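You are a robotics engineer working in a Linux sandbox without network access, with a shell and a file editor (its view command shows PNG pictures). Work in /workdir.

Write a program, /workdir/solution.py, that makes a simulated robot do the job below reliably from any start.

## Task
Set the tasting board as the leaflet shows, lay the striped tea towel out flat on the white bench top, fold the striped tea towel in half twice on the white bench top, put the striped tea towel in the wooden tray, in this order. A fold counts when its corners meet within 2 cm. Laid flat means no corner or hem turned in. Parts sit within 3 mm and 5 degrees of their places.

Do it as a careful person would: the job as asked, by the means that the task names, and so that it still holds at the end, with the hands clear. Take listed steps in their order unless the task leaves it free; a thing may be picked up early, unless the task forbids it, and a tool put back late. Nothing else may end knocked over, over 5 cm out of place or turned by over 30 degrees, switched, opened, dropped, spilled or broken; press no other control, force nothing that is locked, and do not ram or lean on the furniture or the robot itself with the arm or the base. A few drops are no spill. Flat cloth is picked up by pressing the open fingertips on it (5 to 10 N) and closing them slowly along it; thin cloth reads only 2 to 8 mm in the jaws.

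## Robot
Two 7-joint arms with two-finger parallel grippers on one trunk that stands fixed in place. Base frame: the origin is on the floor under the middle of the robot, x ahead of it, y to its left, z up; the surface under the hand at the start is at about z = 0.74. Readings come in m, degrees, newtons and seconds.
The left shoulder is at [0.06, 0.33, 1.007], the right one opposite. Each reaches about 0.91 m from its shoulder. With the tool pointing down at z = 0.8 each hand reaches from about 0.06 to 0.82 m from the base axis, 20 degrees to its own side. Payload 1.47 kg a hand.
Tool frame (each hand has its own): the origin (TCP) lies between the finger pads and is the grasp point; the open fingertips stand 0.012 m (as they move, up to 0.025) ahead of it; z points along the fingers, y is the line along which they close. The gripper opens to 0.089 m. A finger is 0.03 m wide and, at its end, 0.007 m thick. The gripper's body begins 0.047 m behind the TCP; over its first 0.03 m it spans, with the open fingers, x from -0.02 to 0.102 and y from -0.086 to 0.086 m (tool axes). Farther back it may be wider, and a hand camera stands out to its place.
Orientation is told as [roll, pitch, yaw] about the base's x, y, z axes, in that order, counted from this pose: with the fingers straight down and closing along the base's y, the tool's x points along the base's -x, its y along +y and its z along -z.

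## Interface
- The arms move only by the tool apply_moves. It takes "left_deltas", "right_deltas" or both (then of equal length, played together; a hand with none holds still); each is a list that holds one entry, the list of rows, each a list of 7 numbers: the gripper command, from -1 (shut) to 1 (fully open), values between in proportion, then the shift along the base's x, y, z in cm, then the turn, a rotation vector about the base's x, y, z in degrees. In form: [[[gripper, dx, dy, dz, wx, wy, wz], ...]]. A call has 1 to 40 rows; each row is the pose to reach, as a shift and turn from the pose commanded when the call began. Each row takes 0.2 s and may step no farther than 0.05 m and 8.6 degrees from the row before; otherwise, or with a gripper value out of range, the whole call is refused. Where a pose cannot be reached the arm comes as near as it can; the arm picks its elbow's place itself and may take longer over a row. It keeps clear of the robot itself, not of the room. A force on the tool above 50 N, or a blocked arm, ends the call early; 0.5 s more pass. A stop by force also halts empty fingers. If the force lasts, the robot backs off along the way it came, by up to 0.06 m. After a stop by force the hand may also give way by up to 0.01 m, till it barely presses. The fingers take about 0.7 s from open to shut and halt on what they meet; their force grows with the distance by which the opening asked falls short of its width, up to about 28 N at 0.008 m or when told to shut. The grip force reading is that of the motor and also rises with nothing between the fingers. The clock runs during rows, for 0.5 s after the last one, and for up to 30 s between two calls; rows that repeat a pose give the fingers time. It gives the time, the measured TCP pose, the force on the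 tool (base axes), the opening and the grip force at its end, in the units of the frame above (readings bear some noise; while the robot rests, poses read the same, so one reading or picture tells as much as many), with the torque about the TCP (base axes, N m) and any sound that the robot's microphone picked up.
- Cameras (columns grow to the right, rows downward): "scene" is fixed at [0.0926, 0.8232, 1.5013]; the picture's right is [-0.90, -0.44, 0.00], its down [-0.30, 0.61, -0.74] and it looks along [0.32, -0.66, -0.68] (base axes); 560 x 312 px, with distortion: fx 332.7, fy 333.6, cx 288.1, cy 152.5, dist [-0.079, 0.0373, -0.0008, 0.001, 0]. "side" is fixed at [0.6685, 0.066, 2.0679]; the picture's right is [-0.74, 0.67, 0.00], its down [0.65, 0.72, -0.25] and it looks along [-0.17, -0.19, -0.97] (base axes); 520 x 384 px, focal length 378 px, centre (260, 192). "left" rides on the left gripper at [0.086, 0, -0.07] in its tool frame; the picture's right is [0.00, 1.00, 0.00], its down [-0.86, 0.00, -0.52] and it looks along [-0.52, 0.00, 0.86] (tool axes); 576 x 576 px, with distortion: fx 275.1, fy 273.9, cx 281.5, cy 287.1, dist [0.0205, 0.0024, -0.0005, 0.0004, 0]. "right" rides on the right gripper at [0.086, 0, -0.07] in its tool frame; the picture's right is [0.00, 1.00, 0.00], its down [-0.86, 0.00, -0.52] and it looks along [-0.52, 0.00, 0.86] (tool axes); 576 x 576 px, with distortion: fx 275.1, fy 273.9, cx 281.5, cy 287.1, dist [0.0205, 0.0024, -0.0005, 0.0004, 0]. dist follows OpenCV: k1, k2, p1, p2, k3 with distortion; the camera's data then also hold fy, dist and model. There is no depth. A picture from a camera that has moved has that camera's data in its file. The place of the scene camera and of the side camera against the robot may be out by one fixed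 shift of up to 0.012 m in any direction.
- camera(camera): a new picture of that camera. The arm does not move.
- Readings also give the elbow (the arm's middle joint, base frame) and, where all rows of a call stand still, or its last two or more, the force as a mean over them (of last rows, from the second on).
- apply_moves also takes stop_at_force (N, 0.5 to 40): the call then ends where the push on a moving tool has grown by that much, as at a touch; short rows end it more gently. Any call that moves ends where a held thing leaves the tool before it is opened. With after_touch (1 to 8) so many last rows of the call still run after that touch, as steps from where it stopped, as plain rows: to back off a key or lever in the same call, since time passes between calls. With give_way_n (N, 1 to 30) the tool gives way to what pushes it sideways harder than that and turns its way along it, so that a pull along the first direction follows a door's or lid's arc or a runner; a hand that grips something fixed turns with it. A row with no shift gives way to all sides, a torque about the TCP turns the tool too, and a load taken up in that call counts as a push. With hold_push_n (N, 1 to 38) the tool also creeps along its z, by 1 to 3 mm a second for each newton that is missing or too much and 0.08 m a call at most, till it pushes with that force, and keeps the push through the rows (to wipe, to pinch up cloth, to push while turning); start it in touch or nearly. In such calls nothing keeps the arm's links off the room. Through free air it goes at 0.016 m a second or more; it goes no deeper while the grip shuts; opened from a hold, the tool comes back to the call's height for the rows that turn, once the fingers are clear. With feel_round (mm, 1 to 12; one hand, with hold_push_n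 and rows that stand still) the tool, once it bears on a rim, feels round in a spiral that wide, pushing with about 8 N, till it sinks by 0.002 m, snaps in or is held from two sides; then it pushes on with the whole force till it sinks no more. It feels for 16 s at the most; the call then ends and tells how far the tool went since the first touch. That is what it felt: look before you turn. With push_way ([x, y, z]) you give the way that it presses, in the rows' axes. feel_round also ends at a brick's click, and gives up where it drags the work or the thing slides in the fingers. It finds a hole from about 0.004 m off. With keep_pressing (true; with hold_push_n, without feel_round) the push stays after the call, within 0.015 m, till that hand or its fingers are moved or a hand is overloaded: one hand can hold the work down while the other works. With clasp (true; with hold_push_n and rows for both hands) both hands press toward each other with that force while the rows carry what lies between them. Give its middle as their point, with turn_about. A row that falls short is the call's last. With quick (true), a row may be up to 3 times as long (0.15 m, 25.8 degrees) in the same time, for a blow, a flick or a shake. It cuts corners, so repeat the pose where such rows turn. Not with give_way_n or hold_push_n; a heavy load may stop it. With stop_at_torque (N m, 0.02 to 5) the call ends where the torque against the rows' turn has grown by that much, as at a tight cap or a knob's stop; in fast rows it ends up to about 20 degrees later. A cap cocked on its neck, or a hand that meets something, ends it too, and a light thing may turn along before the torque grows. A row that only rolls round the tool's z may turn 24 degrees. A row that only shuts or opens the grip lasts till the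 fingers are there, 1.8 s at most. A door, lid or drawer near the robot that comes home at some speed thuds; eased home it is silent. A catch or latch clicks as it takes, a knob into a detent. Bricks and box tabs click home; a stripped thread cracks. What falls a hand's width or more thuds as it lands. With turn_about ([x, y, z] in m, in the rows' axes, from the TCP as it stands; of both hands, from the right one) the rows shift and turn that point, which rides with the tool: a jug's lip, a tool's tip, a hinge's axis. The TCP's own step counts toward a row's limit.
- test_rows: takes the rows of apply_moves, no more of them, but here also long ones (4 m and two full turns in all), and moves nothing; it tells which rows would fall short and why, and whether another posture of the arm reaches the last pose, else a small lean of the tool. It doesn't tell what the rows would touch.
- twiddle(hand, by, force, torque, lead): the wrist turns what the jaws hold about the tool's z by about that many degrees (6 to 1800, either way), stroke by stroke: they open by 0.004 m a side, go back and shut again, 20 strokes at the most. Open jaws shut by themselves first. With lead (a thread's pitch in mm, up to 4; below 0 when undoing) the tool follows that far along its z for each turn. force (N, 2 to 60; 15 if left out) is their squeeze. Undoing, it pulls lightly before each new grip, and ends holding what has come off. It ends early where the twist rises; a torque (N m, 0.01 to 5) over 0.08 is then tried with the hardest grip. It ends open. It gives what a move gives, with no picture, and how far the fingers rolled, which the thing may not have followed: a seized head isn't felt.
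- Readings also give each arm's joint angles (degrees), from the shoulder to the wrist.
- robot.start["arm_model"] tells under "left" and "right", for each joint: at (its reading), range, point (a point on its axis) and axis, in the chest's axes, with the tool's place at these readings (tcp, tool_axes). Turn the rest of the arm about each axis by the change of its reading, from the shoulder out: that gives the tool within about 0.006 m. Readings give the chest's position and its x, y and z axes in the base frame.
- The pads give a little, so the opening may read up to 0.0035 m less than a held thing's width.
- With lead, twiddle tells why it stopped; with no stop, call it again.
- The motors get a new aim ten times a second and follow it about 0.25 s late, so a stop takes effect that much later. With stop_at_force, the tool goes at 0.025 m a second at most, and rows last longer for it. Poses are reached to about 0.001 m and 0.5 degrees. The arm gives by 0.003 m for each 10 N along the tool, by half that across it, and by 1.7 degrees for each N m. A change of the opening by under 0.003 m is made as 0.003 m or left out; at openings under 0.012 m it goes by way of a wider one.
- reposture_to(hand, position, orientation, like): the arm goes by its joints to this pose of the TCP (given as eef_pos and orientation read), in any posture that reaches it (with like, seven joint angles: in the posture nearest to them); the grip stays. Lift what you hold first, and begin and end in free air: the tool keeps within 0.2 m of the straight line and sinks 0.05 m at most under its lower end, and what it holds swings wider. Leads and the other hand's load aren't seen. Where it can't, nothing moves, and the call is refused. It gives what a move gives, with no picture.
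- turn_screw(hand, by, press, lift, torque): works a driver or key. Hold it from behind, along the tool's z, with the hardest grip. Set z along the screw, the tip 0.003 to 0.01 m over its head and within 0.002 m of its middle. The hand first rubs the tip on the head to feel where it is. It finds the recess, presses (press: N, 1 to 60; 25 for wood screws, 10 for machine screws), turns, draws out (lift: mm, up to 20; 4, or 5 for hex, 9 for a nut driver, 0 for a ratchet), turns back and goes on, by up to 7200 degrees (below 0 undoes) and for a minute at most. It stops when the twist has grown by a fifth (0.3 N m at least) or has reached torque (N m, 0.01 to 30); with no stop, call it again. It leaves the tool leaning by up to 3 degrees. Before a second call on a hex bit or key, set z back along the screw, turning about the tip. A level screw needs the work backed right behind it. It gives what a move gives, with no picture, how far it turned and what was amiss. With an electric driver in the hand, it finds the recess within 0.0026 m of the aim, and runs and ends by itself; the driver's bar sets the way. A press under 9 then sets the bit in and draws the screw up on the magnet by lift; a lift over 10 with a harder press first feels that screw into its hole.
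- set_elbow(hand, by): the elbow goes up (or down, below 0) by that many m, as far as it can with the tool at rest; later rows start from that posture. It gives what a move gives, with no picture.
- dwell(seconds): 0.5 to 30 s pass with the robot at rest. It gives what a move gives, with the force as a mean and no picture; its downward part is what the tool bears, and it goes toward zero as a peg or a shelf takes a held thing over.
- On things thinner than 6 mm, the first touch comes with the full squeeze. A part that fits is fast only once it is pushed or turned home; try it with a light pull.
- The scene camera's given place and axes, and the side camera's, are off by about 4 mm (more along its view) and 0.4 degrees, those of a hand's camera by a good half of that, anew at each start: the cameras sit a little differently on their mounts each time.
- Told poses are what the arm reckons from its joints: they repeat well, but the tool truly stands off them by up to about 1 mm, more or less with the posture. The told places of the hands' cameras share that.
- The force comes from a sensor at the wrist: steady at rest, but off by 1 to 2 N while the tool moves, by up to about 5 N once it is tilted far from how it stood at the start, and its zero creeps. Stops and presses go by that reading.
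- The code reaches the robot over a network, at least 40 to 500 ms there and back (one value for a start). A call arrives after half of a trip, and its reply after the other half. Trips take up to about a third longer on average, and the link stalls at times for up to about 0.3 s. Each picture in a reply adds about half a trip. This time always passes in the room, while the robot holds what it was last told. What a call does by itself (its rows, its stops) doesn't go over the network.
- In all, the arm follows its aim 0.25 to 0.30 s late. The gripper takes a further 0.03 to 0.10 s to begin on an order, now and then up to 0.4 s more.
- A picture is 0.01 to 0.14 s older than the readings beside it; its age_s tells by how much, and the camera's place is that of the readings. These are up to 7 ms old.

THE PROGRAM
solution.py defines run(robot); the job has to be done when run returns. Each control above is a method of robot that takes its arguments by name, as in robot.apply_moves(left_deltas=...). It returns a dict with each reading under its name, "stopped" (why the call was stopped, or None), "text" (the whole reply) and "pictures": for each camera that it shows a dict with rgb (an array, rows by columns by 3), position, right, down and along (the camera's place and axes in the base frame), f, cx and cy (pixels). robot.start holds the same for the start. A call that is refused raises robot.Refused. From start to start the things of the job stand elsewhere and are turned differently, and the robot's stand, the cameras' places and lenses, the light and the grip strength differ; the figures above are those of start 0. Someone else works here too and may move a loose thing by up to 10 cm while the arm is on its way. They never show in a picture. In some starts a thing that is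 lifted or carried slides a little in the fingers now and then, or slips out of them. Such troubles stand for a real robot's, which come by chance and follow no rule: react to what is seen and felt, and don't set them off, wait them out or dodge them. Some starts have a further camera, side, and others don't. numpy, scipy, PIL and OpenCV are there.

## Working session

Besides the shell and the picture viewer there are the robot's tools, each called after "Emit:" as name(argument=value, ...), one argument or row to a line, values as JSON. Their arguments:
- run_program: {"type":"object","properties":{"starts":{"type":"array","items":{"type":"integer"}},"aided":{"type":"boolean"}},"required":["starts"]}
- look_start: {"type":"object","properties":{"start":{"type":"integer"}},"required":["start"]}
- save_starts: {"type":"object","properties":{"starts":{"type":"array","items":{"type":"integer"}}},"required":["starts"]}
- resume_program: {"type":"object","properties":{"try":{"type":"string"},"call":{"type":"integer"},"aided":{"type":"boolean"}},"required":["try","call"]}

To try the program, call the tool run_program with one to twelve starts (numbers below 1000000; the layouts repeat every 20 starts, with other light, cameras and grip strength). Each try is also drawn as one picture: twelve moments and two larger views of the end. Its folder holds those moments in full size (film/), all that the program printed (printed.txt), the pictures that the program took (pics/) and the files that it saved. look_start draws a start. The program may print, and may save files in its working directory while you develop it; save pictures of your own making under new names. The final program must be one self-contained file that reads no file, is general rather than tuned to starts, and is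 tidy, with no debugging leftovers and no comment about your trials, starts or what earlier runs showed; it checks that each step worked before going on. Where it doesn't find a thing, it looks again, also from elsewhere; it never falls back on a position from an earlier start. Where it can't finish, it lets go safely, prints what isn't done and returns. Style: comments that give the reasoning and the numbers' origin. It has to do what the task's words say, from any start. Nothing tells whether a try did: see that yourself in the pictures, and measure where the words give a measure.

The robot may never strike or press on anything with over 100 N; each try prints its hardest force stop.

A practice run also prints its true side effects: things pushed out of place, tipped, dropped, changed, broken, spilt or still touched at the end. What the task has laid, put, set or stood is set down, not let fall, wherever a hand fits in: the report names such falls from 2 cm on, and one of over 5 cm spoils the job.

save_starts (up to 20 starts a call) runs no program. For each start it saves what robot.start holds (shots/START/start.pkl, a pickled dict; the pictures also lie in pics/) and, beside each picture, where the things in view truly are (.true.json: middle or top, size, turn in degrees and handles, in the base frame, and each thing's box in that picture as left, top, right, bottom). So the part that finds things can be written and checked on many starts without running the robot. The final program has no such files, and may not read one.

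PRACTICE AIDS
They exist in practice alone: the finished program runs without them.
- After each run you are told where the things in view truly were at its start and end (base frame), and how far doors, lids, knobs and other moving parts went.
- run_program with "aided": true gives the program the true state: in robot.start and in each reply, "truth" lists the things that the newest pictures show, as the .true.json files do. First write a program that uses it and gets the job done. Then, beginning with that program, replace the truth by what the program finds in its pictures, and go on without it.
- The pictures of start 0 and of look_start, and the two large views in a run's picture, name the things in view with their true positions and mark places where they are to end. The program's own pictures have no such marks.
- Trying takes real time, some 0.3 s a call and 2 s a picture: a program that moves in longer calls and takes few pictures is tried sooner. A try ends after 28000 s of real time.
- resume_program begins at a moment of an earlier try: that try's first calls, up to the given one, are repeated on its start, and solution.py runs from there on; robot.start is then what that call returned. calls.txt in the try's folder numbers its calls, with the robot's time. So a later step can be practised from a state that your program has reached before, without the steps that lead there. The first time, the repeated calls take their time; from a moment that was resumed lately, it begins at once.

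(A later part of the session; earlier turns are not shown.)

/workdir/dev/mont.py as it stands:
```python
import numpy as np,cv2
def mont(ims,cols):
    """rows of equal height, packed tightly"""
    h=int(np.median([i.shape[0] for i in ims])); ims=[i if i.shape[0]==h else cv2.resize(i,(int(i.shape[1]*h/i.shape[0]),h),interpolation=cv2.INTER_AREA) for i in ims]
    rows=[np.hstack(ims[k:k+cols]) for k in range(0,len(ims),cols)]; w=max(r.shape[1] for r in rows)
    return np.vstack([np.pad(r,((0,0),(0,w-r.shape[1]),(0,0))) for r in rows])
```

```bash
cd /workdir && for s in 12 13 14 15 16 17 18 19 4 0 1 2; do echo "== $s"; awk '/^RES f1/{p=1} p' runs/086_start$s/log.txt | grep -vE "^  #" | cut -c1-200; done
```

```text
== 12
RES f1 pairs 7 7 all 296 fit [195. 289.] box [199. 295.]
   corners [ 0.533 -0.132  0.742] (127,-77,-1) (-128,72,-1) (-126,77,4) (127,-70,-1)
LOOK before (152,-6,1) (-143,-5,1) (-144,0,6) (149,1,1)
own 4.5 4.1
s1 [0.11, -0.01, 0.01] [0.01, -0.02, 0.0]
LOOK s1 (141,-3,1) (-122,-3,1) (-123,2,5) (137,2,1)
pinched 0.0076 0.0036
LOOK shut (135,-2,1) (-127,-6,1) (-129,-1,5) (130,2,1)
LOOK up (5,-2,31) (3,-6,33) (-7,1,38) (5,1,42)
track 0.01 8
LOOK hanging (4,3,12) (2,5,14) (-10,-4,17) (4,-4,28)
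0.0044 0.0036
LOOK off (7,3,4) (1,4,3) (-4,-3,1) (-4,-4,5)
LOOK 17 call 352 open 0.27 top 0.758 d[6 1 9 13 13 10] z[4 3 1 5] area 0.02863 
RES f2 pairs 13 9 all 13 fit [146. 196.] box [152. 200.]
   corners [ 0.614 -0.163  0.743] (4,-6,1) (-2,-4,0) (-2,5,-2) (-2,6,2)
tray [ 0.3877 -0.5174] -90 [0.2205 0.273 ]
LOOK 18 call 362 open 0.27 top 0.758 d[5 0 9 12 12 9] z[4 3 1 5] area 0.02828 
RES sw pairs 12 10 all 13 fit [144. 195.] box [152. 201.]
   corners [ 0.294 -0.196  0.743] (3,6,1) (4,1,0) (-4,-4,-2) (-4,-4,2)
LOOK before (6,3,4) (1,4,3) (-4,-4,1) (-4,-4,5)
LOOK under (7,3,4) (1,4,3) (-4,-4,1) (-4,-4,6)
held 0.0116
LOOK shut (6,3,4) (1,4,3) (-4,-4,1) (-4,-4,6)
LOOK over (8,3,5) (3,4,3) (-2,-4,1) (-9,-4,6)
0.0116
LOOK off (8,3,10) (5,5,8) (0,-3,6) (-14,-4,9)
LOOK 19 call 382 open 0.26 top 0.767 d[4 14 9 23 10 21] z[10 8 6 9] area 0.02883 
RES tray pairs 23 10 all 23 fit [149. 196.] box [152. 201.]
   corners [ 0.29  -0.44   0.748] (3,8,2) (5,5,0) (-3,0,-2) (-4,-14,1)
== 13
RES f1 pairs 10 2 all 298 fit [196. 290.] box [200. 299.]
   corners [0.604 0.01  0.744] (128,-78,-1) (-126,74,-2) (-128,74,-1) (125,-71,5)
LOOK before (153,-2,3) (-143,-1,2) (-145,-2,3) (147,2,9)
own 0.4 1.5
s1 [0.15, 0.05, -0.01] [0.08, 0.01, -0.02]
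LOOK s1 (140,1,3) (-124,2,2) (-127,2,3) (134,5,9)
pinched 0.0075 0.0037
LOOK shut (133,1,4) (-128,-3,2) (-130,-4,3) (127,5,9)
LOOK up (6,0,32) (-6,-4,35) (-16,2,42) (8,-1,40)
track 0.01 8
LOOK hanging (7,0,11) (-3,3,13) (-15,-2,19) (11,-1,23)
0.0044 0.0031
LOOK off (7,0,7) (2,3,1) (-6,-2,2) (-3,-2,8)
LOOK 11 call 240 open 0.27 top 0.76 d[6 2 9 11 13 7] z[7 1 2 8] area 0.02883 
RES f2 pairs 11 9 all 14 fit [150. 195.] box [153. 199.]
   corners [ 0.666 -0.02   0.744] (6,-4,3) (0,-4,-3) (-4,4,-2) (-2,3,4)
tray [ 0.5368 -0.3705] -90 [0.2205 0.276 ]
LOOK 12 call 250 open 0.26 top 0.76 d[5 2 9 10 12 7] z[7 1 2 8] area 0.02875 
RES sw pairs 10 9 all 13 fit [150. 194.] box [153. 200.]
   corners [ 0.442 -0.046  0.744] (1,7,3) (3,2,-3) (-2,-5,-2) (-2,-3,4)
LOOK before (7,1,7) (2,3,1) (-5,-2,2) (-3,-2,8)
LOOK under (6,0,7) (2,3,1) (-6,-2,2) (-3,-2,8)
held 0.0031
LOOK shut (7,1,8) (2,3,1) (-4,-3,2) (-4,-1,8)
LOOK over (7,0,8) (4,2,2) (-2,-3,2) (-11,1,7)
0.0031
LOOK off (6,0,13) (4,2,8) (3,-3,7) (-13,1,12)
LOOK 13 call 271 open 0.26 top 0.769 d[3 16 5 19 4 17] z[13 8 7 12] area 0.02872 
RES tray pairs 19 5 all 19 fit [147. 195.] box [152. 205.]
   corners [ 0.439 -0.298  0.75 ] (0,6,3) (2,4,-2) (-3,3,-3) (1,-13,2)
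== 14
RES f1 pairs 6 8 all 300 fit [196. 294.] box [200. 298.]
   corners [ 0.554 -0.082  0.742] (-128,77,0) (125,-71,1) (130,-77,-1) (-126,71,-1)
LOOK before (-151,2,2) (141,1,3) (148,-2,1) (-147,-3,1)
own -2.9 -1.8
s1 [0.17, 0.03, -0.06] [-0.01, 0.13, 0.01]
LOOK s1 (-130,5,2) (130,2,3) (137,0,1) (-127,0,1)
pinched 0.0039 0.0048
LOOK shut (-134,-4,2) (122,11,3) (131,9,1) (-130,-8,1)
LOOK up (-17,-6,40) (26,9,51) (14,7,37) (-8,-13,36)
track 0.01 8
LOOK hanging (-17,5,13) (17,-10,30) (9,-5,13) (-8,10,13)
0.0036 0.0045
LOOK off (-4,8,1) (-4,-11,4) (7,-9,1) (1,12,1)
LOOK 8 call 201 open 0.29 top 0.757 d[18 21 11 6 19 23] z[1 4 1 1] area 0.03026 
RES f2 pairs 6 11 all 23 fit [166. 196.] box [167. 213.]
   corners [ 0.621 -0.116  0.742] (-7,-5,-1) (2,11,2) (10,4,-1) (-5,-11,-1)
tray [ 0.4876 -0.4684] -90 [0.222  0.2775]
LOOK 9 call 213 open 0.29 top 0.757 d[18 22 10 6 19 23] z[1 4 1 1] area 0.03067 
RES sw pairs 6 11 all 23 fit [164. 199.] box [167. 216.]
   corners [ 0.401 -0.14   0.742] (7,-4,-1) (-11,-2,2) (-8,8,-1) (12,-1,-1)
LOOK before (-4,7,1) (-2,-11,4) (8,-8,1) (-1,12,1)
LOOK under (-5,7,1) (-3,-11,4) (7,-8,1) (-1,12,1)
held 0.0003
LOOK shut (-5,7,1) (-2,-11,4) (8,-8,1) (-1,12,1)
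SLIPPED 0.0003
Traceback (most recent call last):
  File "solution.py", line 2058, in run
    folds(W,F,B,v)
    ~~~~~^^^^^^^^^
  File "solution.py", line 2048, in folds
    F.carry(v.rectangle(),way)
    ~~~~~~~^^^^^^^^^^^^^^^^^^^
  File "solution.py", line 1919, in carry
    self.hands.follow([{"right": raking(spot, 0.026, yaw)}, {"right": raking(spot + 0.01 * way, 0.056, along)},
    ~~~~~~~~~~~~~~~~~^^^^^^^^^^^^^^^^^^^^^^^^^^^^^^^^^^^^^^^^^^^^^^^^^^^^^^^^^^^^^^^^^^^^^^^^^^^^^^^^^^^^^^^^^^
  File "solution.py", line 1368, in follow
    raise Failed("the cloth slipped from the fingers")
<run_path>.Failed: the cloth slipped from the fingers

== 15
RES f1 pairs 8 1 all 296 fit [195. 289.] box [200. 296.]
   corners [ 0.549 -0.036  0.742] (-130,70,0) (128,-74,-1) (128,-73,0) (-127,77,-1)
LOOK before (-151,-8,2) (144,-3,1) (144,-2,2) (-152,-1,1)
own -3.1 -2.6
s1 [0.12, 0.09, 0.0] [-0.07, 0.01, 0.0]
LOOK s1 (-129,-4,2) (135,-3,1) (134,-1,2) (-129,2,1)
pinched 0.0048 0.0076
LOOK shut (-135,-12,2) (131,-3,1) (130,-2,2) (-137,-5,1)
LOOK up (-16,-18,35) (-2,-1,36) (-2,1,39) (-17,-18,37)
track 0.01 8
LOOK hanging (-6,6,12) (7,-5,14) (9,-4,23) (-9,4,12)
0.0044 0.0036
LOOK off (1,7,3) (3,-6,1) (-2,-8,3) (-2,7,1)
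LOOK 9 call 245 open 0.27 top 0.766 d[14 15 5 4 16 14] z[3 1 3 1] area 0.02789 
RES f2 pairs 4 5 all 16 fit [141. 198.] box [144. 209.]
   corners [ 0.616 -0.079  0.742] (-3,-7,1) (5,4,-1) (2,8,1) (-6,-5,-1)
tray [ 0.4882 -0.4194] -90 [0.2205 0.273 ]
LOOK 10 call 257 open 0.27 top 0.767 d[13 14 5 4 16 13] z[3 1 3 1] area 0.02755 
RES sw pairs 5 6 all 16 fit [139. 201.] box [144. 209.]
   corners [ 0.4   -0.102  0.742] (7,2,1) (-6,3,-1) (-8,-2,1) (6,-2,-1)
LOOK before (2,7,3) (3,-6,1) (-2,-8,3) (-2,6,1)
LOOK under (2,7,3) (3,-6,1) (-2,-8,3) (-2,6,1)
held 0.0036
LOOK shut (2,7,3) (3,-6,1) (-2,-8,3) (-2,6,1)
LOOK over (2,7,3) (2,-6,1) (-3,-7,3) (-2,6,1)
0.0036
LOOK off (2,6,8) (1,-4,7) (-3,-6,9) (0,5,6)
LOOK 11 call 278 open 0.27 top 0.769 d[10 11 4 2 13 9] z[8 7 9 6] area 0.02804 
RES tray pairs 3 5 all 13 fit [140. 202.] box [144. 208.]
   corners [ 0.396 -0.339  0.748] (6,2,0) (-4,1,-1) (-6,-3,1) (5,0,-2)
== 16
RES f1 pairs 3 5 all 297 fit [194. 293.] box [198. 296.]
   corners [ 0.605 -0.079  0.742] (-127,76,0) (128,-73,3) (128,-76,-1) (-128,73,-1)
LOOK before (-148,2,2) (148,-1,5) (149,-4,1) (-147,-1,1)
own -2.5 -2
s1 [0.12, 0.17, 0.0] [0.08, 0.15, -0.01]
LOOK s1 (-129,5,2) (135,1,5) (138,-2,1) (-128,2,1)
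pinched 0.0052 0.0052
LOOK shut (-123,9,2) (121,5,5) (126,4,1) (-123,7,1)
LOOK up (-21,13,51) (18,2,41) (-12,2,36) (-11,6,44)
track 0.01 8
LOOK hanging (-14,-7,30) (24,1,31) (-5,4,19) (-5,1,23)
0.0043 0.0052
LOOK off (-11,-7,3) (2,2,7) (9,3,1) (0,1,1)
LOOK 8 call 206 open 0.27 top 0.757 d[17 8 6 14 22 2] z[3 7 1 1] area 0.02755 
RES f2 pairs 14 9 all 23 fit [142. 194.] box [146. 205.]
   corners [ 0.668 -0.105  0.743] (-6,12,0) (1,-3,4) (6,-7,-2) (0,-1,-2)
tray [ 0.5381 -0.4664] -90 [0.2205 0.276 ]
LOOK 9 call 216 open 0.27 top 0.756 d[17 8 5 15 22 2] z[3 6 1 1] area 0.02708 
RES sw pairs 15 7 all 23 fit [139. 194.] box [143. 200.]
   corners [ 0.442 -0.151  0.743] (-8,-11,0) (2,3,3) (4,8,-2) (1,1,-2)
LOOK before (-11,-8,3) (3,2,6) (8,4,1) (1,1,1)
LOOK under (-11,-8,3) (2,2,6) (8,4,1) (1,1,1)
held 0.0036
LOOK shut (-10,-8,3) (-3,4,8) (9,4,1) (3,1,1)
LOOK over (-8,-9,4) (-6,6,9) (10,3,1) (4,1,1)
0.0036
LOOK off (-2,-8,9) (-10,4,13) (8,3,8) (5,2,7)
LOOK 10 call 237 open 0.27 top 0.772 d[14 3 18 11 14 15] z[9 13 8 7] area 0.02827 
RES tray pairs 12 19 all 19 fit [148. 190.] box [154. 198.]
   corners [ 0.438 -0.393  0.749] (-8,-2,0) (4,-10,4) (3,8,-1) (2,5,-2)
== 17
RES f1 pairs 27 4 all 302 fit [194. 293.] box [198. 298.]
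   corners [ 0.549 -0.036  0.741] (-133,80,0) (126,-66,1) (129,-70,0) (-123,55,0)
LOOK before (-153,2,1) (145,3,2) (149,2,1) (-132,-15,1)
own -4.8 -3.3
s1 [0.16, 0.09, 0.0] [-0.07, -0.1, 0.0]
LOOK s1 (-131,6,1) (133,5,2) (139,4,1) (-112,-12,1)
pinched 0.0033 0.0043
LOOK shut (-120,16,1) (117,6,2) (132,3,1) (-103,-2,1)
LOOK up (-18,3,48) (7,-2,43) (2,-5,24) (-4,-2,56)
track 0.01 8
LOOK hanging (-22,-6,27) (15,-2,33) (9,7,6) (-1,1,36)
0.0033 0.0043
LOOK off (-13,-11,2) (2,-1,14) (24,8,4) (-13,3,13)
LOOK 15 call 303 open 0.28 top 0.764 d[19 38 24 15 43 16] z[2 14 4 13] area 0.02925 
RES f2 pairs 18 26 all 43 fit [150. 198.] box [159. 206.]
   corners [ 0.609 -0.058  0.748] (-6,16,-6) (2,-1,6) (17,-20,-4) (-13,3,5)
tray [ 0.4873 -0.4201] -90 [0.219 0.273]
LOOK 16 call 313 open 0.28 top 0.765 d[19 37 25 15 44 14] z[4 14 4 13] area 0.02847 
RES sw pairs 18 27 all 44 fit [148. 196.] box [156. 203.]
   corners [ 0.394 -0.106  0.749] (-13,-13,-5) (-1,2,5) (11,24,-5) (3,-12,4)
LOOK before (-13,-13,4) (2,-1,14) (24,11,4) (-12,3,13)
LOOK under (-12,-13,3) (2,0,14) (23,13,4) (-13,2,13)
held 0.004
LOOK shut (-10,-14,3) (2,-1,14) (23,12,3) (-13,2,12)
LOOK over (-9,-14,4) (1,0,12) (22,11,2) (-13,4,11)
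0.0043
LOOK off (-5,-13,9) (-1,0,21) (18,10,12) (-12,2,18)
LOOK 17 call 334 open 0.28 top 0.764 d[14 31 21 17 33 11] z[9 21 12 18] area 0.02913 
RES tray pairs 19 23 all 33 fit [146. 199.] box [157. 209.]
   corners [ 0.399 -0.351  0.755] (-13,-5,-6) (0,-1,6) (10,18,-3) (2,-12,3)
== 18
RES f1 pairs 11 45 all 296 fit [196. 293.] box [200. 298.]
   corners [ 0.519 -0.036  0.743] (-120,73,-2) (95,-80,-2) (139,-71,-2) (-114,78,6)
LOOK before (-152,-6,1) (111,-29,1) (144,1,1) (-150,1,9)
own -3.2 -4
s1 [-0.05, 0.05, -0.01] [-0.05, 0.21, -0.01]
LOOK s1 (-129,0,1) (101,-29,1) (134,2,1) (-125,7,8)
pinched 0.0056 0.0059
LOOK shut (-129,-8,1) (95,-29,1) (126,2,1) (-124,-1,9)
LOOK up (-9,-3,37) (-9,-8,46) (17,5,43) (-30,2,54)
track 0.01 8
LOOK hanging (-2,1,15) (-1,7,26) (26,-8,26) (-23,0,29)
0.004 0.004
LOOK off (11,0,1) (9,0,3) (6,-7,18) (-26,7,1)
LOOK 11 call 242 open 0.27 top 0.77 d[2 35 8 37 9 35] z[1 3 18 1] area 0.02704 
RES f2 pairs 37 17 all 39 fit [140. 194.] box [142. 201.]
   corners [ 0.607 -0.067  0.746] (9,-6,-5) (7,-5,-3) (9,3,12) (-26,7,-5)
tray [ 0.3887 -0.4196] -90 [0.222  0.2775]
LOOK 12 call 254 open 0.26 top 0.769 d[2 34 9 37 11 35] z[1 3 17 1] area 0.02697 
RES sw pairs 37 17 all 37 fit [139. 195.] box [141. 204.]
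   corners [ 0.302 -0.111  0.746] (2,11,-5) (1,9,-3) (-8,5,11) (6,-26,-5)
LOOK before (11,2,1) (9,1,3) (5,-8,17) (-26,6,1)
LOOK under (12,2,1) (10,1,3) (6,-7,17) (-26,5,1)
held 0.0023
LOOK shut (11,2,1) (10,1,3) (6,-7,17) (-26,5,1)
LOOK over (11,1,1) (9,1,3) (5,-7,17) (-26,6,1)
0.0029
LOOK off (6,5,7) (6,4,9) (-1,-3,17) (-10,-5,6)
LOOK 13 call 275 open 0.27 top 0.773 d[1 9 10 19 11 18] z[7 9 17 6] area 0.02805 
RES tray pairs 19 13 all 19 fit [141. 199.] box [144. 205.]
   corners [ 0.296 -0.339  0.75 ] (5,6,-3) (4,6,-1) (-3,-1,7) (-5,-10,-4)
== 19
RES f1 pairs 3 8 all 295 fit [197. 293.] box [201. 298.]
   corners [ 0.553 -0.136  0.742] (-126,75,0) (128,-71,1) (125,-78,-1) (-128,73,-1)
LOOK before (-149,-1,2) (144,0,3) (145,-7,1) (-150,-4,1)
own -3.9 -2.6
s1 [0.12, -0.04, 0.01] [0.03, 0.18, 0.0]
LOOK s1 (-130,1,2) (133,2,3) (133,-6,1) (-131,-2,1)
pinched 0.0049 0.0032
LOOK shut (-133,-9,2) (127,-1,3) (129,-8,1) (-134,-12,1)
LOOK up (-16,-13,38) (21,-9,37) (2,-11,35) (-8,-15,33)
track 0.01 8
LOOK hanging (-16,0,17) (23,-5,25) (1,2,16) (-8,3,14)
0.0043 0.0032
LOOK off (-6,0,2) (1,-6,8) (4,2,3) (1,4,2)
LOOK 14 call 276 open 0.27 top 0.761 d[9 4 9 8 11 10] z[2 8 3 2] area 0.02788 
RES f2 pairs 8 10 all 12 fit [141. 199.] box [145. 202.]
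   corners [ 0.618 -0.179  0.744] (-5,3,-2) (4,5,4) (3,-4,-1) (-1,-4,-2)
tray [ 0.4875 -0.5201] -90 [0.2205 0.2745]
LOOK 15 call 286 open 0.27 top 0.761 d[8 4 9 8 10 10] z[2 9 3 2] area 0.02751 
RES sw pairs 8 11 all 12 fit [139. 198.] box [143. 205.]
   corners [ 0.396 -0.202  0.744] (0,-6,-2) (-6,0,5) (2,4,-1) (4,1,-2)
LOOK before (-6,0,2) (0,-6,9) (4,2,3) (1,4,2)
LOOK under (-7,-1,2) (2,-6,9) (4,2,3) (2,4,2)
held 0.0036
LOOK shut (-7,-1,2) (2,-6,9) (4,2,3) (2,4,2)
LOOK over (-5,0,2) (0,-5,8) (3,3,4) (3,4,2)
0.0036
LOOK off (-4,-1,6) (0,-3,13) (2,2,9) (2,3,7)
LOOK 16 call 307 open 0.26 top 0.759 d[4 1 5 7 7 6] z[6 13 9 7] area 0.02797 
RES tray pairs 7 7 all 9 fit [140. 200.] box [143. 204.]
   corners [ 0.389 -0.445  0.749] (-1,-4,-3) (-3,0,4) (2,2,0) (3,2,-2)
== 4
RES f1 pairs 6 9 all 299 fit [195. 290.] box [199. 295.]
   corners [ 0.515 -0.19   0.743] (-128,76,-1) (128,-69,4) (130,-76,-2) (-129,70,-2)
LOOK before (-151,4,2) (143,5,7) (149,0,1) (-149,-2,1)
own -2.8 -3.4
s1 [0.23, 0.09, 0.01] [0.13, -0.06, 0.0]
LOOK s1 (-132,7,2) (130,6,6) (135,3,1) (-130,1,1)
pinched 0.0032 0.0043
LOOK shut (-132,7,2) (125,7,6) (132,3,1) (-130,2,1)
LOOK up (-13,3,39) (35,-1,47) (28,2,36) (12,1,37)
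track 0.003302 4
LOOK hanging (-21,-17,18) (29,-17,31) (0,15,1) (-8,19,3)
0.0023 0.0032
LOOK off (-25,-32,3) (-23,-24,3) (17,23,17) (31,33,4)
LOOK 9 call 240 open 0.3 top 0.768 d[8 17 62 86 70 79] z[3 3 17 4] area 0.03061 
RES f2 pairs 86 64 all 86 fit [161. 205.] box [182. 215.]
   corners [ 0.61  -0.24   0.747] (-6,40,-4) (-8,32,-4) (3,-29,10) (10,-44,-3)
tray [ 0.3847 -0.569 ] -90 [0.2205 0.2745]
LOOK 10 call 250 open 0.3 top 0.769 d[13 25 50 86 62 75] z[3 2 18 4] area 0.03043 
RES sw pairs 86 53 all 86 fit [166. 203.] box [183. 212.]
   corners [ 0.314 -0.238  0.747] (-34,-20,-4) (-22,-19,-5) (20,10,11) (36,28,-3)
LOOK before (-20,-34,3) (-19,-22,2) (10,20,18) (28,36,4)
LOOK under (-21,-35,3) (-17,-25,2) (12,24,18) (26,37,4)
held 0.0023
LOOK shut (-19,-35,4) (-22,-25,5) (12,24,18) (28,36,4)
LOOK over (-20,-28,1) (-39,-18,9) (21,20,7) (38,27,4)
0.0029
LOOK off (-16,-26,8) (-41,-22,8) (15,18,17) (40,29,8)
LOOK 11 call 274 open 0.22 top 0.785 d[25 27 69 78 54 96] z[8 8 17 8] area 0.02376 
RES tray pairs 78 69 all 96 fit [146. 193.] box [148. 210.]
   corners [ 0.301 -0.52   0.75 ] (-26,-16,-2) (-22,-41,-2) (18,15,7) (29,40,-2)
== 0
RES f1 pairs 3 9 all 297 fit [195. 292.] box [200. 295.]
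   corners [ 0.528 -0.132  0.742] (-127,75,0) (124,-70,2) (128,-78,-1) (-126,72,-1)
LOOK before (-150,1,2) (140,-1,4) (147,-6,1) (-148,-1,1)
own -3.2 -1.2
s1 [0.18, 0.02, -0.01] [0.09, 0.2, 0.0]
LOOK s1 (-127,4,2) (131,0,4) (138,-5,1) (-126,2,1)
pinched 0.0024 0.0035
LOOK shut (-129,-7,3) (128,-3,4) (137,-8,1) (-129,-6,1)
LOOK up (-25,-8,41) (-10,-18,41) (30,-53,1) (-63,-79,1)
track 0.01 8
LOOK hanging (16,-37,20) (55,-40,31) (-19,37,1) (-52,40,1)
0.0024 0.0035
LOOK off (-11,-49,1) (-11,-27,3) (40,27,7) (-18,50,1)
LOOK 16 call 303 open 0.29 top 0.773 d[22 63 74 99 91 77] z[1 3 7 1] area 0.03027 
RES f2 pairs 99 74 all 99 fit [146. 208.] box [187. 217.]
   corners [ 0.593 -0.216  0.743] (15,48,-2) (4,29,0) (21,-43,4) (-41,-34,-2)
tray [ 0.3871 -0.519 ] -90 [0.2205 0.2745]
LOOK 17 call 313 open 0.29 top 0.775 d[21 67 75 96 90 75] z[1 4 8 1] area 0.03001 
RES sw pairs 96 75 all 96 fit [151. 205.] box [189. 215.]
   corners [ 0.336 -0.197  0.743] (-48,-7,-2) (-27,-10,1) (28,41,5) (47,-23,-2)
LOOK before (-7,-48,1) (-10,-27,4) (41,28,8) (-23,47,1)
LOOK under (-7,-48,1) (-10,-27,3) (39,27,8) (-23,49,1)
held 0
LOOK shut (-7,-48,1) (-9,-27,3) (40,27,8) (-23,49,1)
SLIPPED 0
Traceback (most recent call last):
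  File "solution.py", line 2058, in run
    folds(W,F,B,v)
    ~~~~~^^^^^^^^^
  File "solution.py", line 2048, in folds
    F.carry(v.rectangle(),way)
    ~~~~~~~^^^^^^^^^^^^^^^^^^^
  File "solution.py", line 1919, in carry
    self.hands.follow([{"right": raking(spot, 0.026, yaw)}, {"right": raking(spot + 0.01 * way, 0.056, along)},
    ~~~~~~~~~~~~~~~~~^^^^^^^^^^^^^^^^^^^^^^^^^^^^^^^^^^^^^^^^^^^^^^^^^^^^^^^^^^^^^^^^^^^^^^^^^^^^^^^^^^^^^^^^^^
  File "solution.py", line 1368, in follow
    raise Failed("the cloth slipped from the fingers")
<run_path>.Failed: the cloth slipped from the fingers

== 1
RES f1 pairs 6 7 all 297 fit [194. 290.] box [198. 295.]
   corners [ 0.532 -0.135  0.741] (127,-77,0) (-130,72,0) (-125,77,0) (129,-71,1)
LOOK before (150,-4,1) (-147,-4,1) (-145,2,1) (149,2,2)
own 2.4 3.3
s1 [0.14, 0.18, -0.01] [0.02, -0.03, 0.04]
LOOK s1 (138,-2,1) (-128,-4,1) (-126,3,1) (137,4,2)
pinched 0.0045 0.0045
LOOK shut (132,1,2) (-127,-1,1) (-112,13,1) (130,6,2)
LOOK up (9,-5,34) (7,-5,35) (-7,11,48) (9,-3,38)
track 0.01 8
LOOK hanging (6,6,14) (5,6,15) (-13,-11,26) (2,-1,25)
0.0045 0.0039
LOOK off (7,5,5) (3,5,3) (-11,-9,2) (0,0,5)
LOOK 12 call 250 open 0.27 top 0.761 d[4 14 20 9 22 6] z[5 3 2 5] area 0.02872 
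RES f2 pairs 9 20 all 23 fit [145. 198.] box [150. 206.]
   corners [ 0.615 -0.167  0.744] (4,-8,1) (1,-6,-1) (-4,13,-2) (1,0,1)
tray [ 0.3881 -0.518 ] -90 [0.2205 0.276 ]
LOOK 13 call 260 open 0.27 top 0.761 d[4 13 18 8 21 5] z[5 3 2 5] area 0.0282 
RES sw pairs 8 18 all 21 fit [144. 196.] box [147. 201.]
   corners [ 0.292 -0.196  0.744] (5,7,1) (5,3,-1) (-9,-9,-2) (0,1,1)
LOOK before (7,5,5) (3,5,3) (-9,-9,2) (1,0,5)
LOOK under (6,5,5) (3,5,3) (-9,-10,2) (1,-1,5)
held 0.0076
LOOK shut (8,4,6) (4,4,4) (-8,-11,2) (-3,3,7)
LOOK over (9,3,7) (5,3,4) (-7,-11,3) (-6,6,7)
0.0076
LOOK off (6,1,12) (5,1,10) (-5,-11,7) (-6,11,11)
LOOK 14 call 281 open 0.26 top 0.78 d[1 22 16 16 16 15] z[12 10 7 11] area 0.02841 
RES tray pairs 16 16 all 22 fit [150. 191.] box [154. 197.]
   corners [ 0.288 -0.447  0.75 ] (1,6,2) (1,5,0) (-11,-5,-3) (11,-6,1)
== 2
RES f1 pairs 5 5 all 300 fit [195. 291.] box [199. 297.]
   corners [ 0.53  -0.033  0.742] (-131,74,-1) (127,-74,-1) (131,-72,1) (-127,71,1)
LOOK before (-153,-2,1) (145,0,1) (147,4,3) (-148,-3,3)
own -1.1 -2.3
s1 [0.13, 0.12, 0.01] [0.0, 0.03, 0.0]
LOOK s1 (-133,2,1) (134,2,1) (136,4,3) (-128,1,3)
pinched 0.0024 0.0039
LOOK shut (-134,-8,1) (133,-1,1) (131,2,1) (-126,-8,3)
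LOOK up (-8,-21,20) (17,-20,21) (6,-1,36) (-21,-15,42)
track 0.01 8
LOOK hanging (-20,24,1) (-11,17,1) (23,-26,20) (8,-14,15)
0.0024 0.0039
LOOK off (37,40,1) (37,31,4) (-25,-44,1) (-49,-27,7)
LOOK 8 call 209 open 0.32 top 0.767 d[9 29 97 109 105 104] z[1 4 1 7] area 0.0338 
RES f2 pairs 109 98 all 109 fit [171. 214.] box [201. 227.]
   corners [ 0.617 -0.12   0.743] (12,-53,-2) (17,-45,1) (0,51,-2) (-29,48,4)
tray [ 0.4364 -0.4192] 89.58 [0.2205 0.2758]
LOOK 9 call 221 open 0.32 top 0.767 d[10 27 97 109 104 103] z[1 4 1 8] area 0.03327 
RES sw pairs 109 97 all 109 fit [173. 212.] box [200. 222.]
   corners [ 0.376 -0.089  0.744] (41,36,-3) (31,37,0) (-43,-25,-3) (-28,-48,4)
LOOK before (36,40,1) (37,30,4) (-25,-43,1) (-48,-28,8)
LOOK under (35,41,1) (36,32,4) (-24,-44,1) (-47,-30,9)
held 0
LOOK shut (35,42,1) (36,32,4) (-24,-44,1) (-47,-30,8)
SLIPPED 0
Traceback (most recent call last):
  File "solution.py", line 2058, in run
    folds(W,F,B,v)
    ~~~~~^^^^^^^^^
  File "solution.py", line 2048, in folds
    F.carry(v.rectangle(),way)
    ~~~~~~~^^^^^^^^^^^^^^^^^^^
  File "solution.py", line 1919, in carry
    self.hands.follow([{"right": raking(spot, 0.026, yaw)}, {"right": raking(spot + 0.01 * way, 0.056, along)},
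    ~~~~~~~~~~~~~~~~~^^^^^^^^^^^^^^^^^^^^^^^^^^^^^^^^^^^^^^^^^^^^^^^^^^^^^^^^^^^^^^^^^^^^^^^^^^^^^^^^^^^^^^^^^^
  File "solution.py", line 1368, in follow
    raise Failed("the cloth slipped from the fingers")
<run_path>.Failed: the cloth slipped from the fingers
```

```bash
cd /workdir && cat dev/vw.py; ls runs/086_start4 | head -80
```

```text
#!/usr/bin/env python3
"""vw.py RUN cols scale names... -> v/a.jpg"""
import cv2,sys,glob,os,re
sys.path.insert(0,'/workdir/dev')
from mont import mont
runs=[]
for a in sys.argv[1].split(','):
    runs+=sorted(glob.glob('/workdir/runs/'+a+('' if '_start' in a else '_*')),key=lambda r:int(re.findall(r'start(\d+)',r)[0]))
cols=int(sys.argv[2]); sc=float(sys.argv[3])
ims=[]
for run in runs:
  for n in sys.argv[4:]:
    for f in sorted(glob.glob(run+'/'+n+'.png')+glob.glob(run+'/'+n+'.jpg')):
        im=cv2.resize(cv2.imread(f),None,fx=sc,fy=sc,interpolation=cv2.INTER_AREA if sc<1 else cv2.INTER_CUBIC)
        cv2.putText(im,re.findall(r'start(\d+)',run)[0]+' '+os.path.basename(f)[:-4],(3,14),0,0.5,(0,0,255),1); ims.append(im)
cv2.imwrite(os.environ.get('O','/workdir/v/a.jpg'),mont(ims,cols),[1,88])
bench.pkl
c003_right.pkl
c005_right.pkl
c007_left.pkl
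c009_left.pkl
c011_left.pkl
c013_left.pkl
c015_left.pkl
c017_left.pkl
c019_left.pkl
c021_left.pkl
c023_left.pkl
c028_left.pkl
c034_left.pkl
c037_left.pkl
c042_left.pkl
c048_left.pkl
c050_left.pkl
c055_left.pkl
c081_left.pkl
c084_left.pkl
c089_left.pkl
c095_left.pkl
c098_left.pkl
c103_left.pkl
c109_left.pkl
c117_right.pkl
c126_right.pkl
c139_right.pkl
c155_right.pkl
c165_right.pkl
c180_right.pkl
c190_right.pkl
c192_right.pkl
c194_right.pkl
c196_right.pkl
c212_right.pkl
c216_left.pkl
c217_right.pkl
c220_left.pkl
c223_left.pkl
c225_left.pkl
c240_right.pkl
c242_right.pkl
c250_right.pkl
c252_right.pkl
c260_right.pkl
c263_right.pkl
c265_right.pkl
c274_right.pkl
calls.txt
film
film.png
log.txt
o01.jpg
o02.jpg
o03.jpg
o04.jpg
o05.jpg
o06.jpg
o07.jpg
o08.jpg
o09.jpg
o10.jpg
o11.jpg
pics
printed.txt
solution.py
z31l.jpg
z32l.jpg
z33l.jpg
z41r.jpg
z42r.jpg
z43r.jpg
zc1.jpg
```

```bash
cd /workdir && python3 dev/vw.py 086 6 0.62 z31l z32l z33l && python3 -c "
import cv2; print(cv2.imread('v/a.jpg').shape)"
```

```text
(1116, 1642, 3)
```

View /workdir/v/a.jpg

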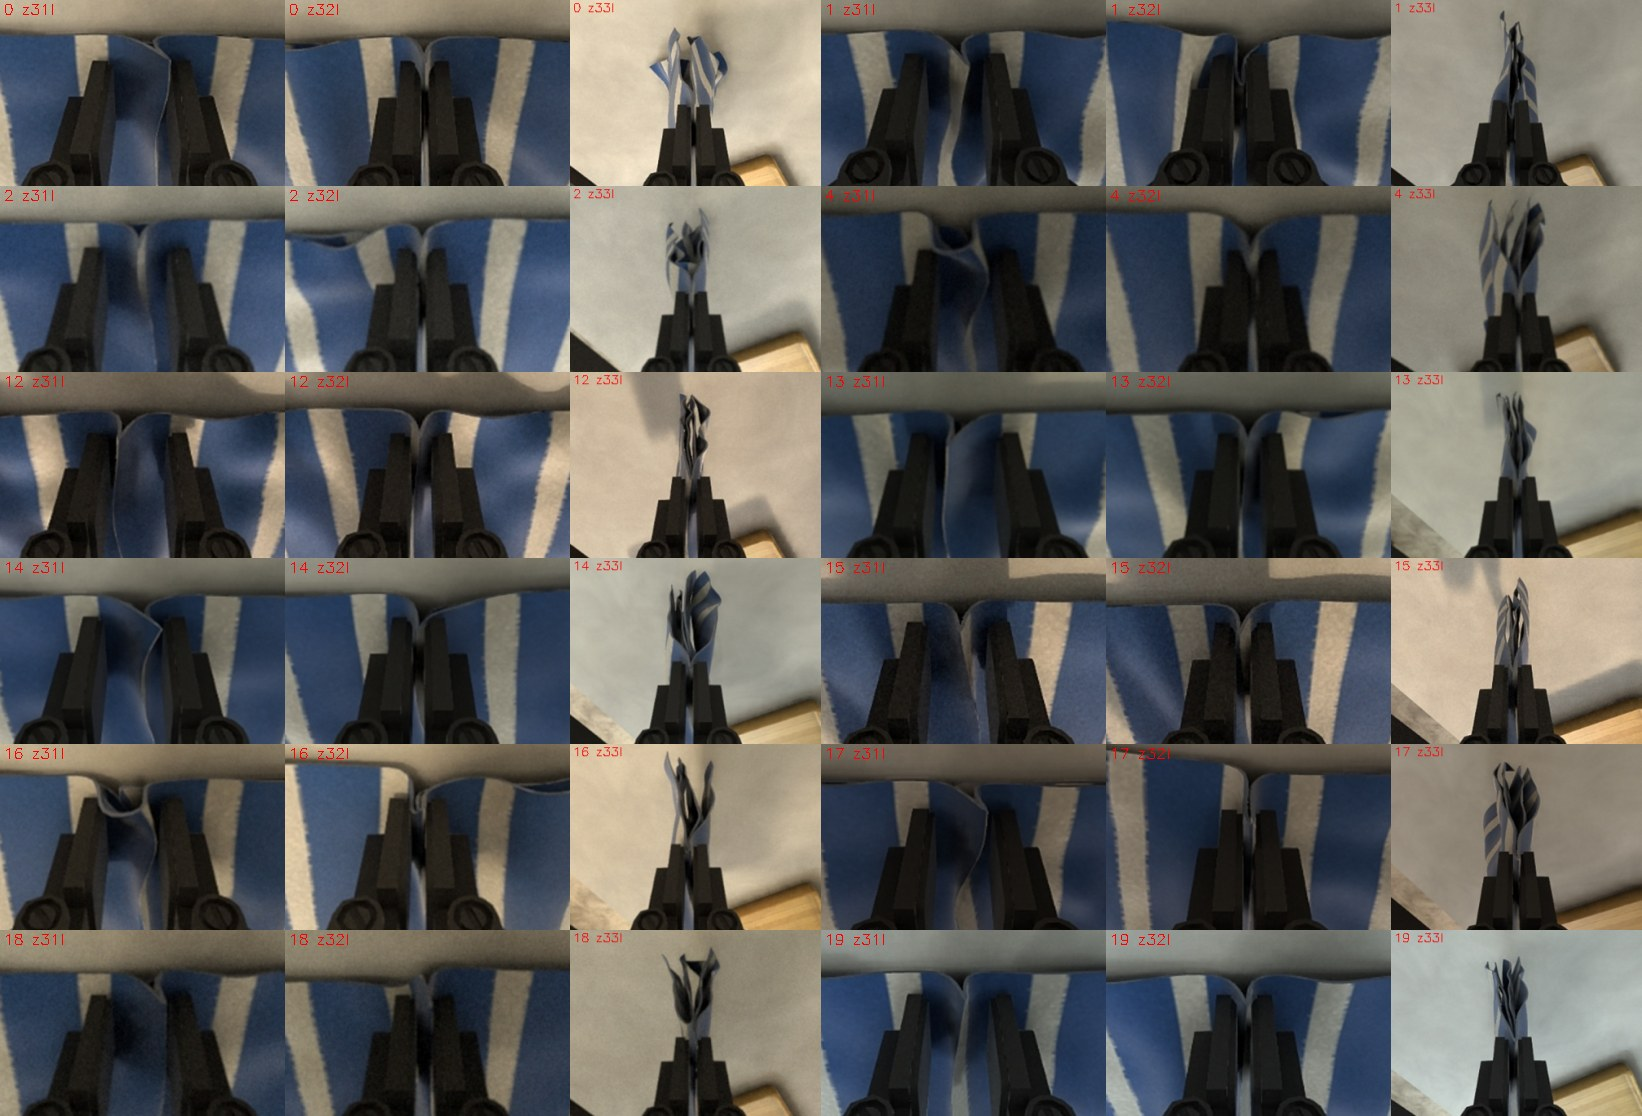

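```bash
cd /workdir && for s in 17 18 16 1; do echo "== $s"; awk '/^TOWEL/{p=1} /^RES f1/{print; exit} p' runs/086_start$s/log.txt | grep -vE "^  #" | cut -c1-130 | tail -42; done
```

```text
== 17
take r 91 yaw 148
   is c1@4
pinched 0.0026
span 0.2373 l90c r0c
LOOK 5 call 157 open 0.77 top 0.748 d[279 278 325 275 405 412] z[-112 -78 1 1] area 0.08048 
slide 0.1197 2
LOOK 6 call 167 open 0.99 top 0.749 d[293 278 396 380 496 466] z[6 1 1 1] area 0.1103 
WIPE 2 l 0.01109
LOOK 7 call 179 open 1.0 top 0.75 d[294 278 396 380 496 467] z[6 1 1 1] area 0.1104 
faults [ 2.  1. 10.  1.  4.  6.  8.]
HEM lay_out
   is c0@12 c1@6
pinched 0.002 0.0023
LOOK 8 call 194 open 0.83 top 0.749 d[286 279 334 308 436 419] z[-79 -67 1 1] area 0.08788 
slide 0.09489 2
LOOK 9 call 204 open 1.0 top 0.749 d[293 278 397 381 495 470] z[3 1 1 1] area 0.1105 
WIPE 2 r 0.01024
LOOK 10 call 212 open 1.0 top 0.75 d[294 279 396 380 494 471] z[3 1 1 1] area 0.1109 
faults [ 2.  1. 11.  4.  4.  7.  6.]
HEM lay_away
   is c0@10 c1@8
pinched 0.0023 0.0023
LOOK 11 call 227 open 0.91 top 0.75 d[295 286 330 318 444 425] z[7 4 8 10] area 0.1019 
faults [ 1.  2.  1.  7.  3. 39.  6.]
HEM lay_out
   is c3@2 c2@8
pinched 0.0023 0.0023
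LOOK 12 call 242 open 0.87 top 0.747 d[297 280 334 346 447 445] z[1 1 -65 -53] area 0.09129 
slide 0.08656 2
LOOK 13 call 252 open 1.0 top 0.752 d[297 286 397 385 497 478] z[1 1 4 12] area 0.1114 
faults [2. 1. 1. 5. 3. 5. 7.]
FLAT 575.9 call 252
mount [-0.0006  0.      0.0004 -0.0079  0.0005 -0.0004]
   corner errors (0, 2) (-4, 1) (-3, -8) (-8, 5)
LOOK lack 0.004276 open 1.0 top 0.752 d[297 286 397 385 497 478] z[1 1 4 12]
pinched 0.0023 0.0023
track 0.01 8
LOOK hanging (-4,-153,20) (14,144,22) (2,147,21) (-12,-139,30)
0.0023 0.0023
LOOK off (3,-155,1) (6,143,2) (4,147,1) (-13,-134,1)
LOOK 14 call 275 open 0.52 top 0.752 d[298 281 4 27 302 277] z[1 2 1 1] area 0.05661 
RES f1 pairs 27 4 all 302 fit [194. 293.] box [198. 298.]
== 18
LOOK 2 call 101 open 0.36 top 0.822 d[177 78 253 304 379 199] z[2 1 35 1] area 0.04619 
take r 59 yaw 118
   is c0@15
pinched 0.0085
span 0.4249 l0u r0u
LOOK 3 call 114 open 0.49 top 0.798 d[225 182 341 345 385 200] z[20 1 11 1] area 0.05743 
take r 91 yaw 152
   is c3@2
pinched 0.0023
span 0.2202 l0u r0c
LOOK 4 call 129 open 0.69 top 0.774 d[104 221 337 393 412 373] z[1 2 2 1] area 0.07465 
take l 89 yaw -2
   is c0@2
pinched 0.0023
trail l
LOOK 5 call 139 open 0.35 top 0.816 d[150 226 298 231 448 89] z[57 1 4 1] area 0.03624 
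take r 91 yaw 185
   is c2@2
pinched 0.0023
span 0.4178 l180c r0c
LOOK 6 call 152 open 0.48 top 0.788 d[216 234 315 350 448 141] z[29 1 6 2] area 0.05388 
take r 74 yaw 140
   is c1@22
pinched 0.0023
span 0.2039 l90c r0c
LOOK 7 call 168 open 0.83 top 0.763 d[261 293 325 265 387 418] z[5 -8 1 2] area 0.09248 
slide 0.1246 2
LOOK 8 call 178 open 0.99 top 0.762 d[274 293 387 393 494 470] z[5 22 1 2] area 0.1118 
faults [5. 4. 2. 2. 3. 2. 7.]
FLAT 430.5 call 178
mount [-0.0007 -0.0007  0.0012 -0.0018  0.002   0.0016]
   corner errors (-6, -11) (1, -2) (-1, -4) (2, -2)
LOOK lack 0.01319 open 0.99 top 0.762 d[274 293 387 393 494 470] z[5 22 1 2]
LOOK 9 call 194 open 1.0 top 0.757 d[285 294 390 395 491 485] z[5 17 1 2] area 0.1134 
LOOK lack 0.00116 open 1.0 top 0.757 d[285 294 390 395 491 485] z[5 17 1 2]
pinched 0.0023 0.0023
track 0.01 8
LOOK hanging (-6,-143,21) (-17,138,25) (-1,147,21) (24,-142,21)
0.0023 0.0023
LOOK off (3,-140,1) (-22,122,1) (8,156,1) (11,-138,9)
LOOK 10 call 213 open 0.52 top 0.754 d[264 294 45 8 296 262] z[1 1 1 9] area 0.05708 
RES f1 pairs 11 45 all 296 fit [196. 293.] box [200. 298.]
== 16
TOWEL call 87 origin [ 0.3663 -0.3509]
LOOK 1 call 96 open 0.24 top 0.808 d[84 97 173 169 212 172] z[1 1 1 1] area 0.02469 
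take l 92 yaw 215
   is c3@4
pinched 0.0024
trail l
LOOK 2 call 105 open 0.4 top 0.817 d[175 104 296 262 158 394] z[1 1 1 46] area 0.04107 
take r 74 yaw 114
   is c1@6
pinched 0.002
span 0.4467 l180c r0u
LOOK 3 call 118 open 0.51 top 0.792 d[190 237 311 356 158 416] z[1 19 1 18] area 0.05964 
take r 92 yaw 141
   is c2@7
pinched 0.0024
span 0.2331 l90c r0c
LOOK 4 call 133 open 0.81 top 0.747 d[294 282 341 315 450 423] z[1 5 -66 -93] area 0.08695 
slide 0.1102 2
LOOK 5 call 143 open 1.0 top 0.747 d[294 293 396 396 491 495] z[1 4 1 1] area 0.1129 
faults [2. 1. 1. 4. 5. 2. 4.]
FLAT 290.7 call 143
mount [-0.0017 -0.0005  0.0017 -0.005   0.008   0.003 ]
   corner errors (4, 2) (-1, 6) (-5, 0) (-1, -2)
LOOK lack 0.007774 open 1.0 top 0.747 d[294 293 396 396 491 495] z[1 4 1 1]
LOOK 6 call 159 open 1.0 top 0.746 d[296 294 395 397 494 493] z[1 4 1 1] area 0.1129 
LOOK lack 0.001275 open 1.0 top 0.746 d[296 294 395 397 494 493] z[1 4 1 1]
pinched 0.0024 0.0024
track 0.01 8
LOOK hanging (10,-149,21) (13,145,26) (-10,148,25) (-13,-144,19)
0.0024 0.0024
LOOK off (2,-148,2) (1,147,5) (-2,149,1) (-1,-148,1)
LOOK 7 call 177 open 0.52 top 0.752 d[295 296 3 3 297 295] z[2 5 1 1] area 0.05671 
RES f1 pairs 3 5 all 297 fit [194. 293.] box [198. 296.]
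== 1
pinched 0.0025
span 0.3912 l0u r0u
LOOK 3 call 114 open 0.53 top 0.79 d[178 138 393 335 448 256] z[6 2 3 1] area 0.05993 
LOOK 4 call 122 open 0.55 top 0.775 d[178 138 393 335 449 256] z[6 2 7 1] area 0.0602 
take l 92 yaw 108
   is c1@2
pinched 0.0025
trail l
LOOK 5 call 131 open 0.45 top 0.821 d[137 125 287 259 162 395] z[1 46 1 25] area 0.05486 
take r 38 yaw 118
   is c3@8
pinched 0.0008
pinched 0.0025
span 0.3613 l180c r0u
trail l
LOOK 6 call 149 open 0.47 top 0.82 d[126 147 289 313 177 433] z[1 45 1 4] area 0.05672 
take r 94 yaw 166
   is c3@8
pinched 0.0025
span 0.4148 l180c r0c
LOOK 7 call 162 open 0.5 top 0.792 d[232 237 348 336 144 435] z[9 16 1 21] area 0.0593 
take r 84 yaw 139
   is c0@3
pinched 0.0025
span 0.2295 l90c r0c
LOOK 8 call 178 open 0.77 top 0.746 d[282 291 319 308 419 431] z[-97 -93 1 1] area 0.0833 
slide 0.1275 2
LOOK 9 call 188 open 1.0 top 0.745 d[293 293 398 398 491 498] z[1 1 1 1] area 0.1125 
faults [1. 2. 2. 5. 3. 2. 6.]
FLAT 498.4 call 188
mount [ 0.001  -0.0016 -0.0003 -0.0035  0.0013  0.0002]
   corner errors (3, 5) (-3, 4) (-3, 0) (0, -1)
LOOK lack 0.009598 open 1.0 top 0.745 d[293 293 398 398 491 498] z[1 1 1 1]
LOOK 10 call 204 open 1.0 top 0.745 d[294 294 398 397 494 495] z[1 1 1 1] area 0.113 
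LOOK lack 0.002472 open 1.0 top 0.745 d[294 294 398 397 494 495] z[1 1 1 1]
pinched 0.0025 0.0025
track 0.01 8
LOOK hanging (-9,147,20) (-11,-145,20) (19,-146,19) (1,145,19)
0.0025 0.0025
LOOK off (-4,148,1) (-3,-149,1) (4,-147,1) (3,147,2)
LOOK 11 call 221 open 0.51 top 0.755 d[297 294 7 6 295 296] z[1 1 1 2] area 0.05634 
RES f1 pairs 6 7 all 297 fit [194. 290.] box [198. 295.]
```

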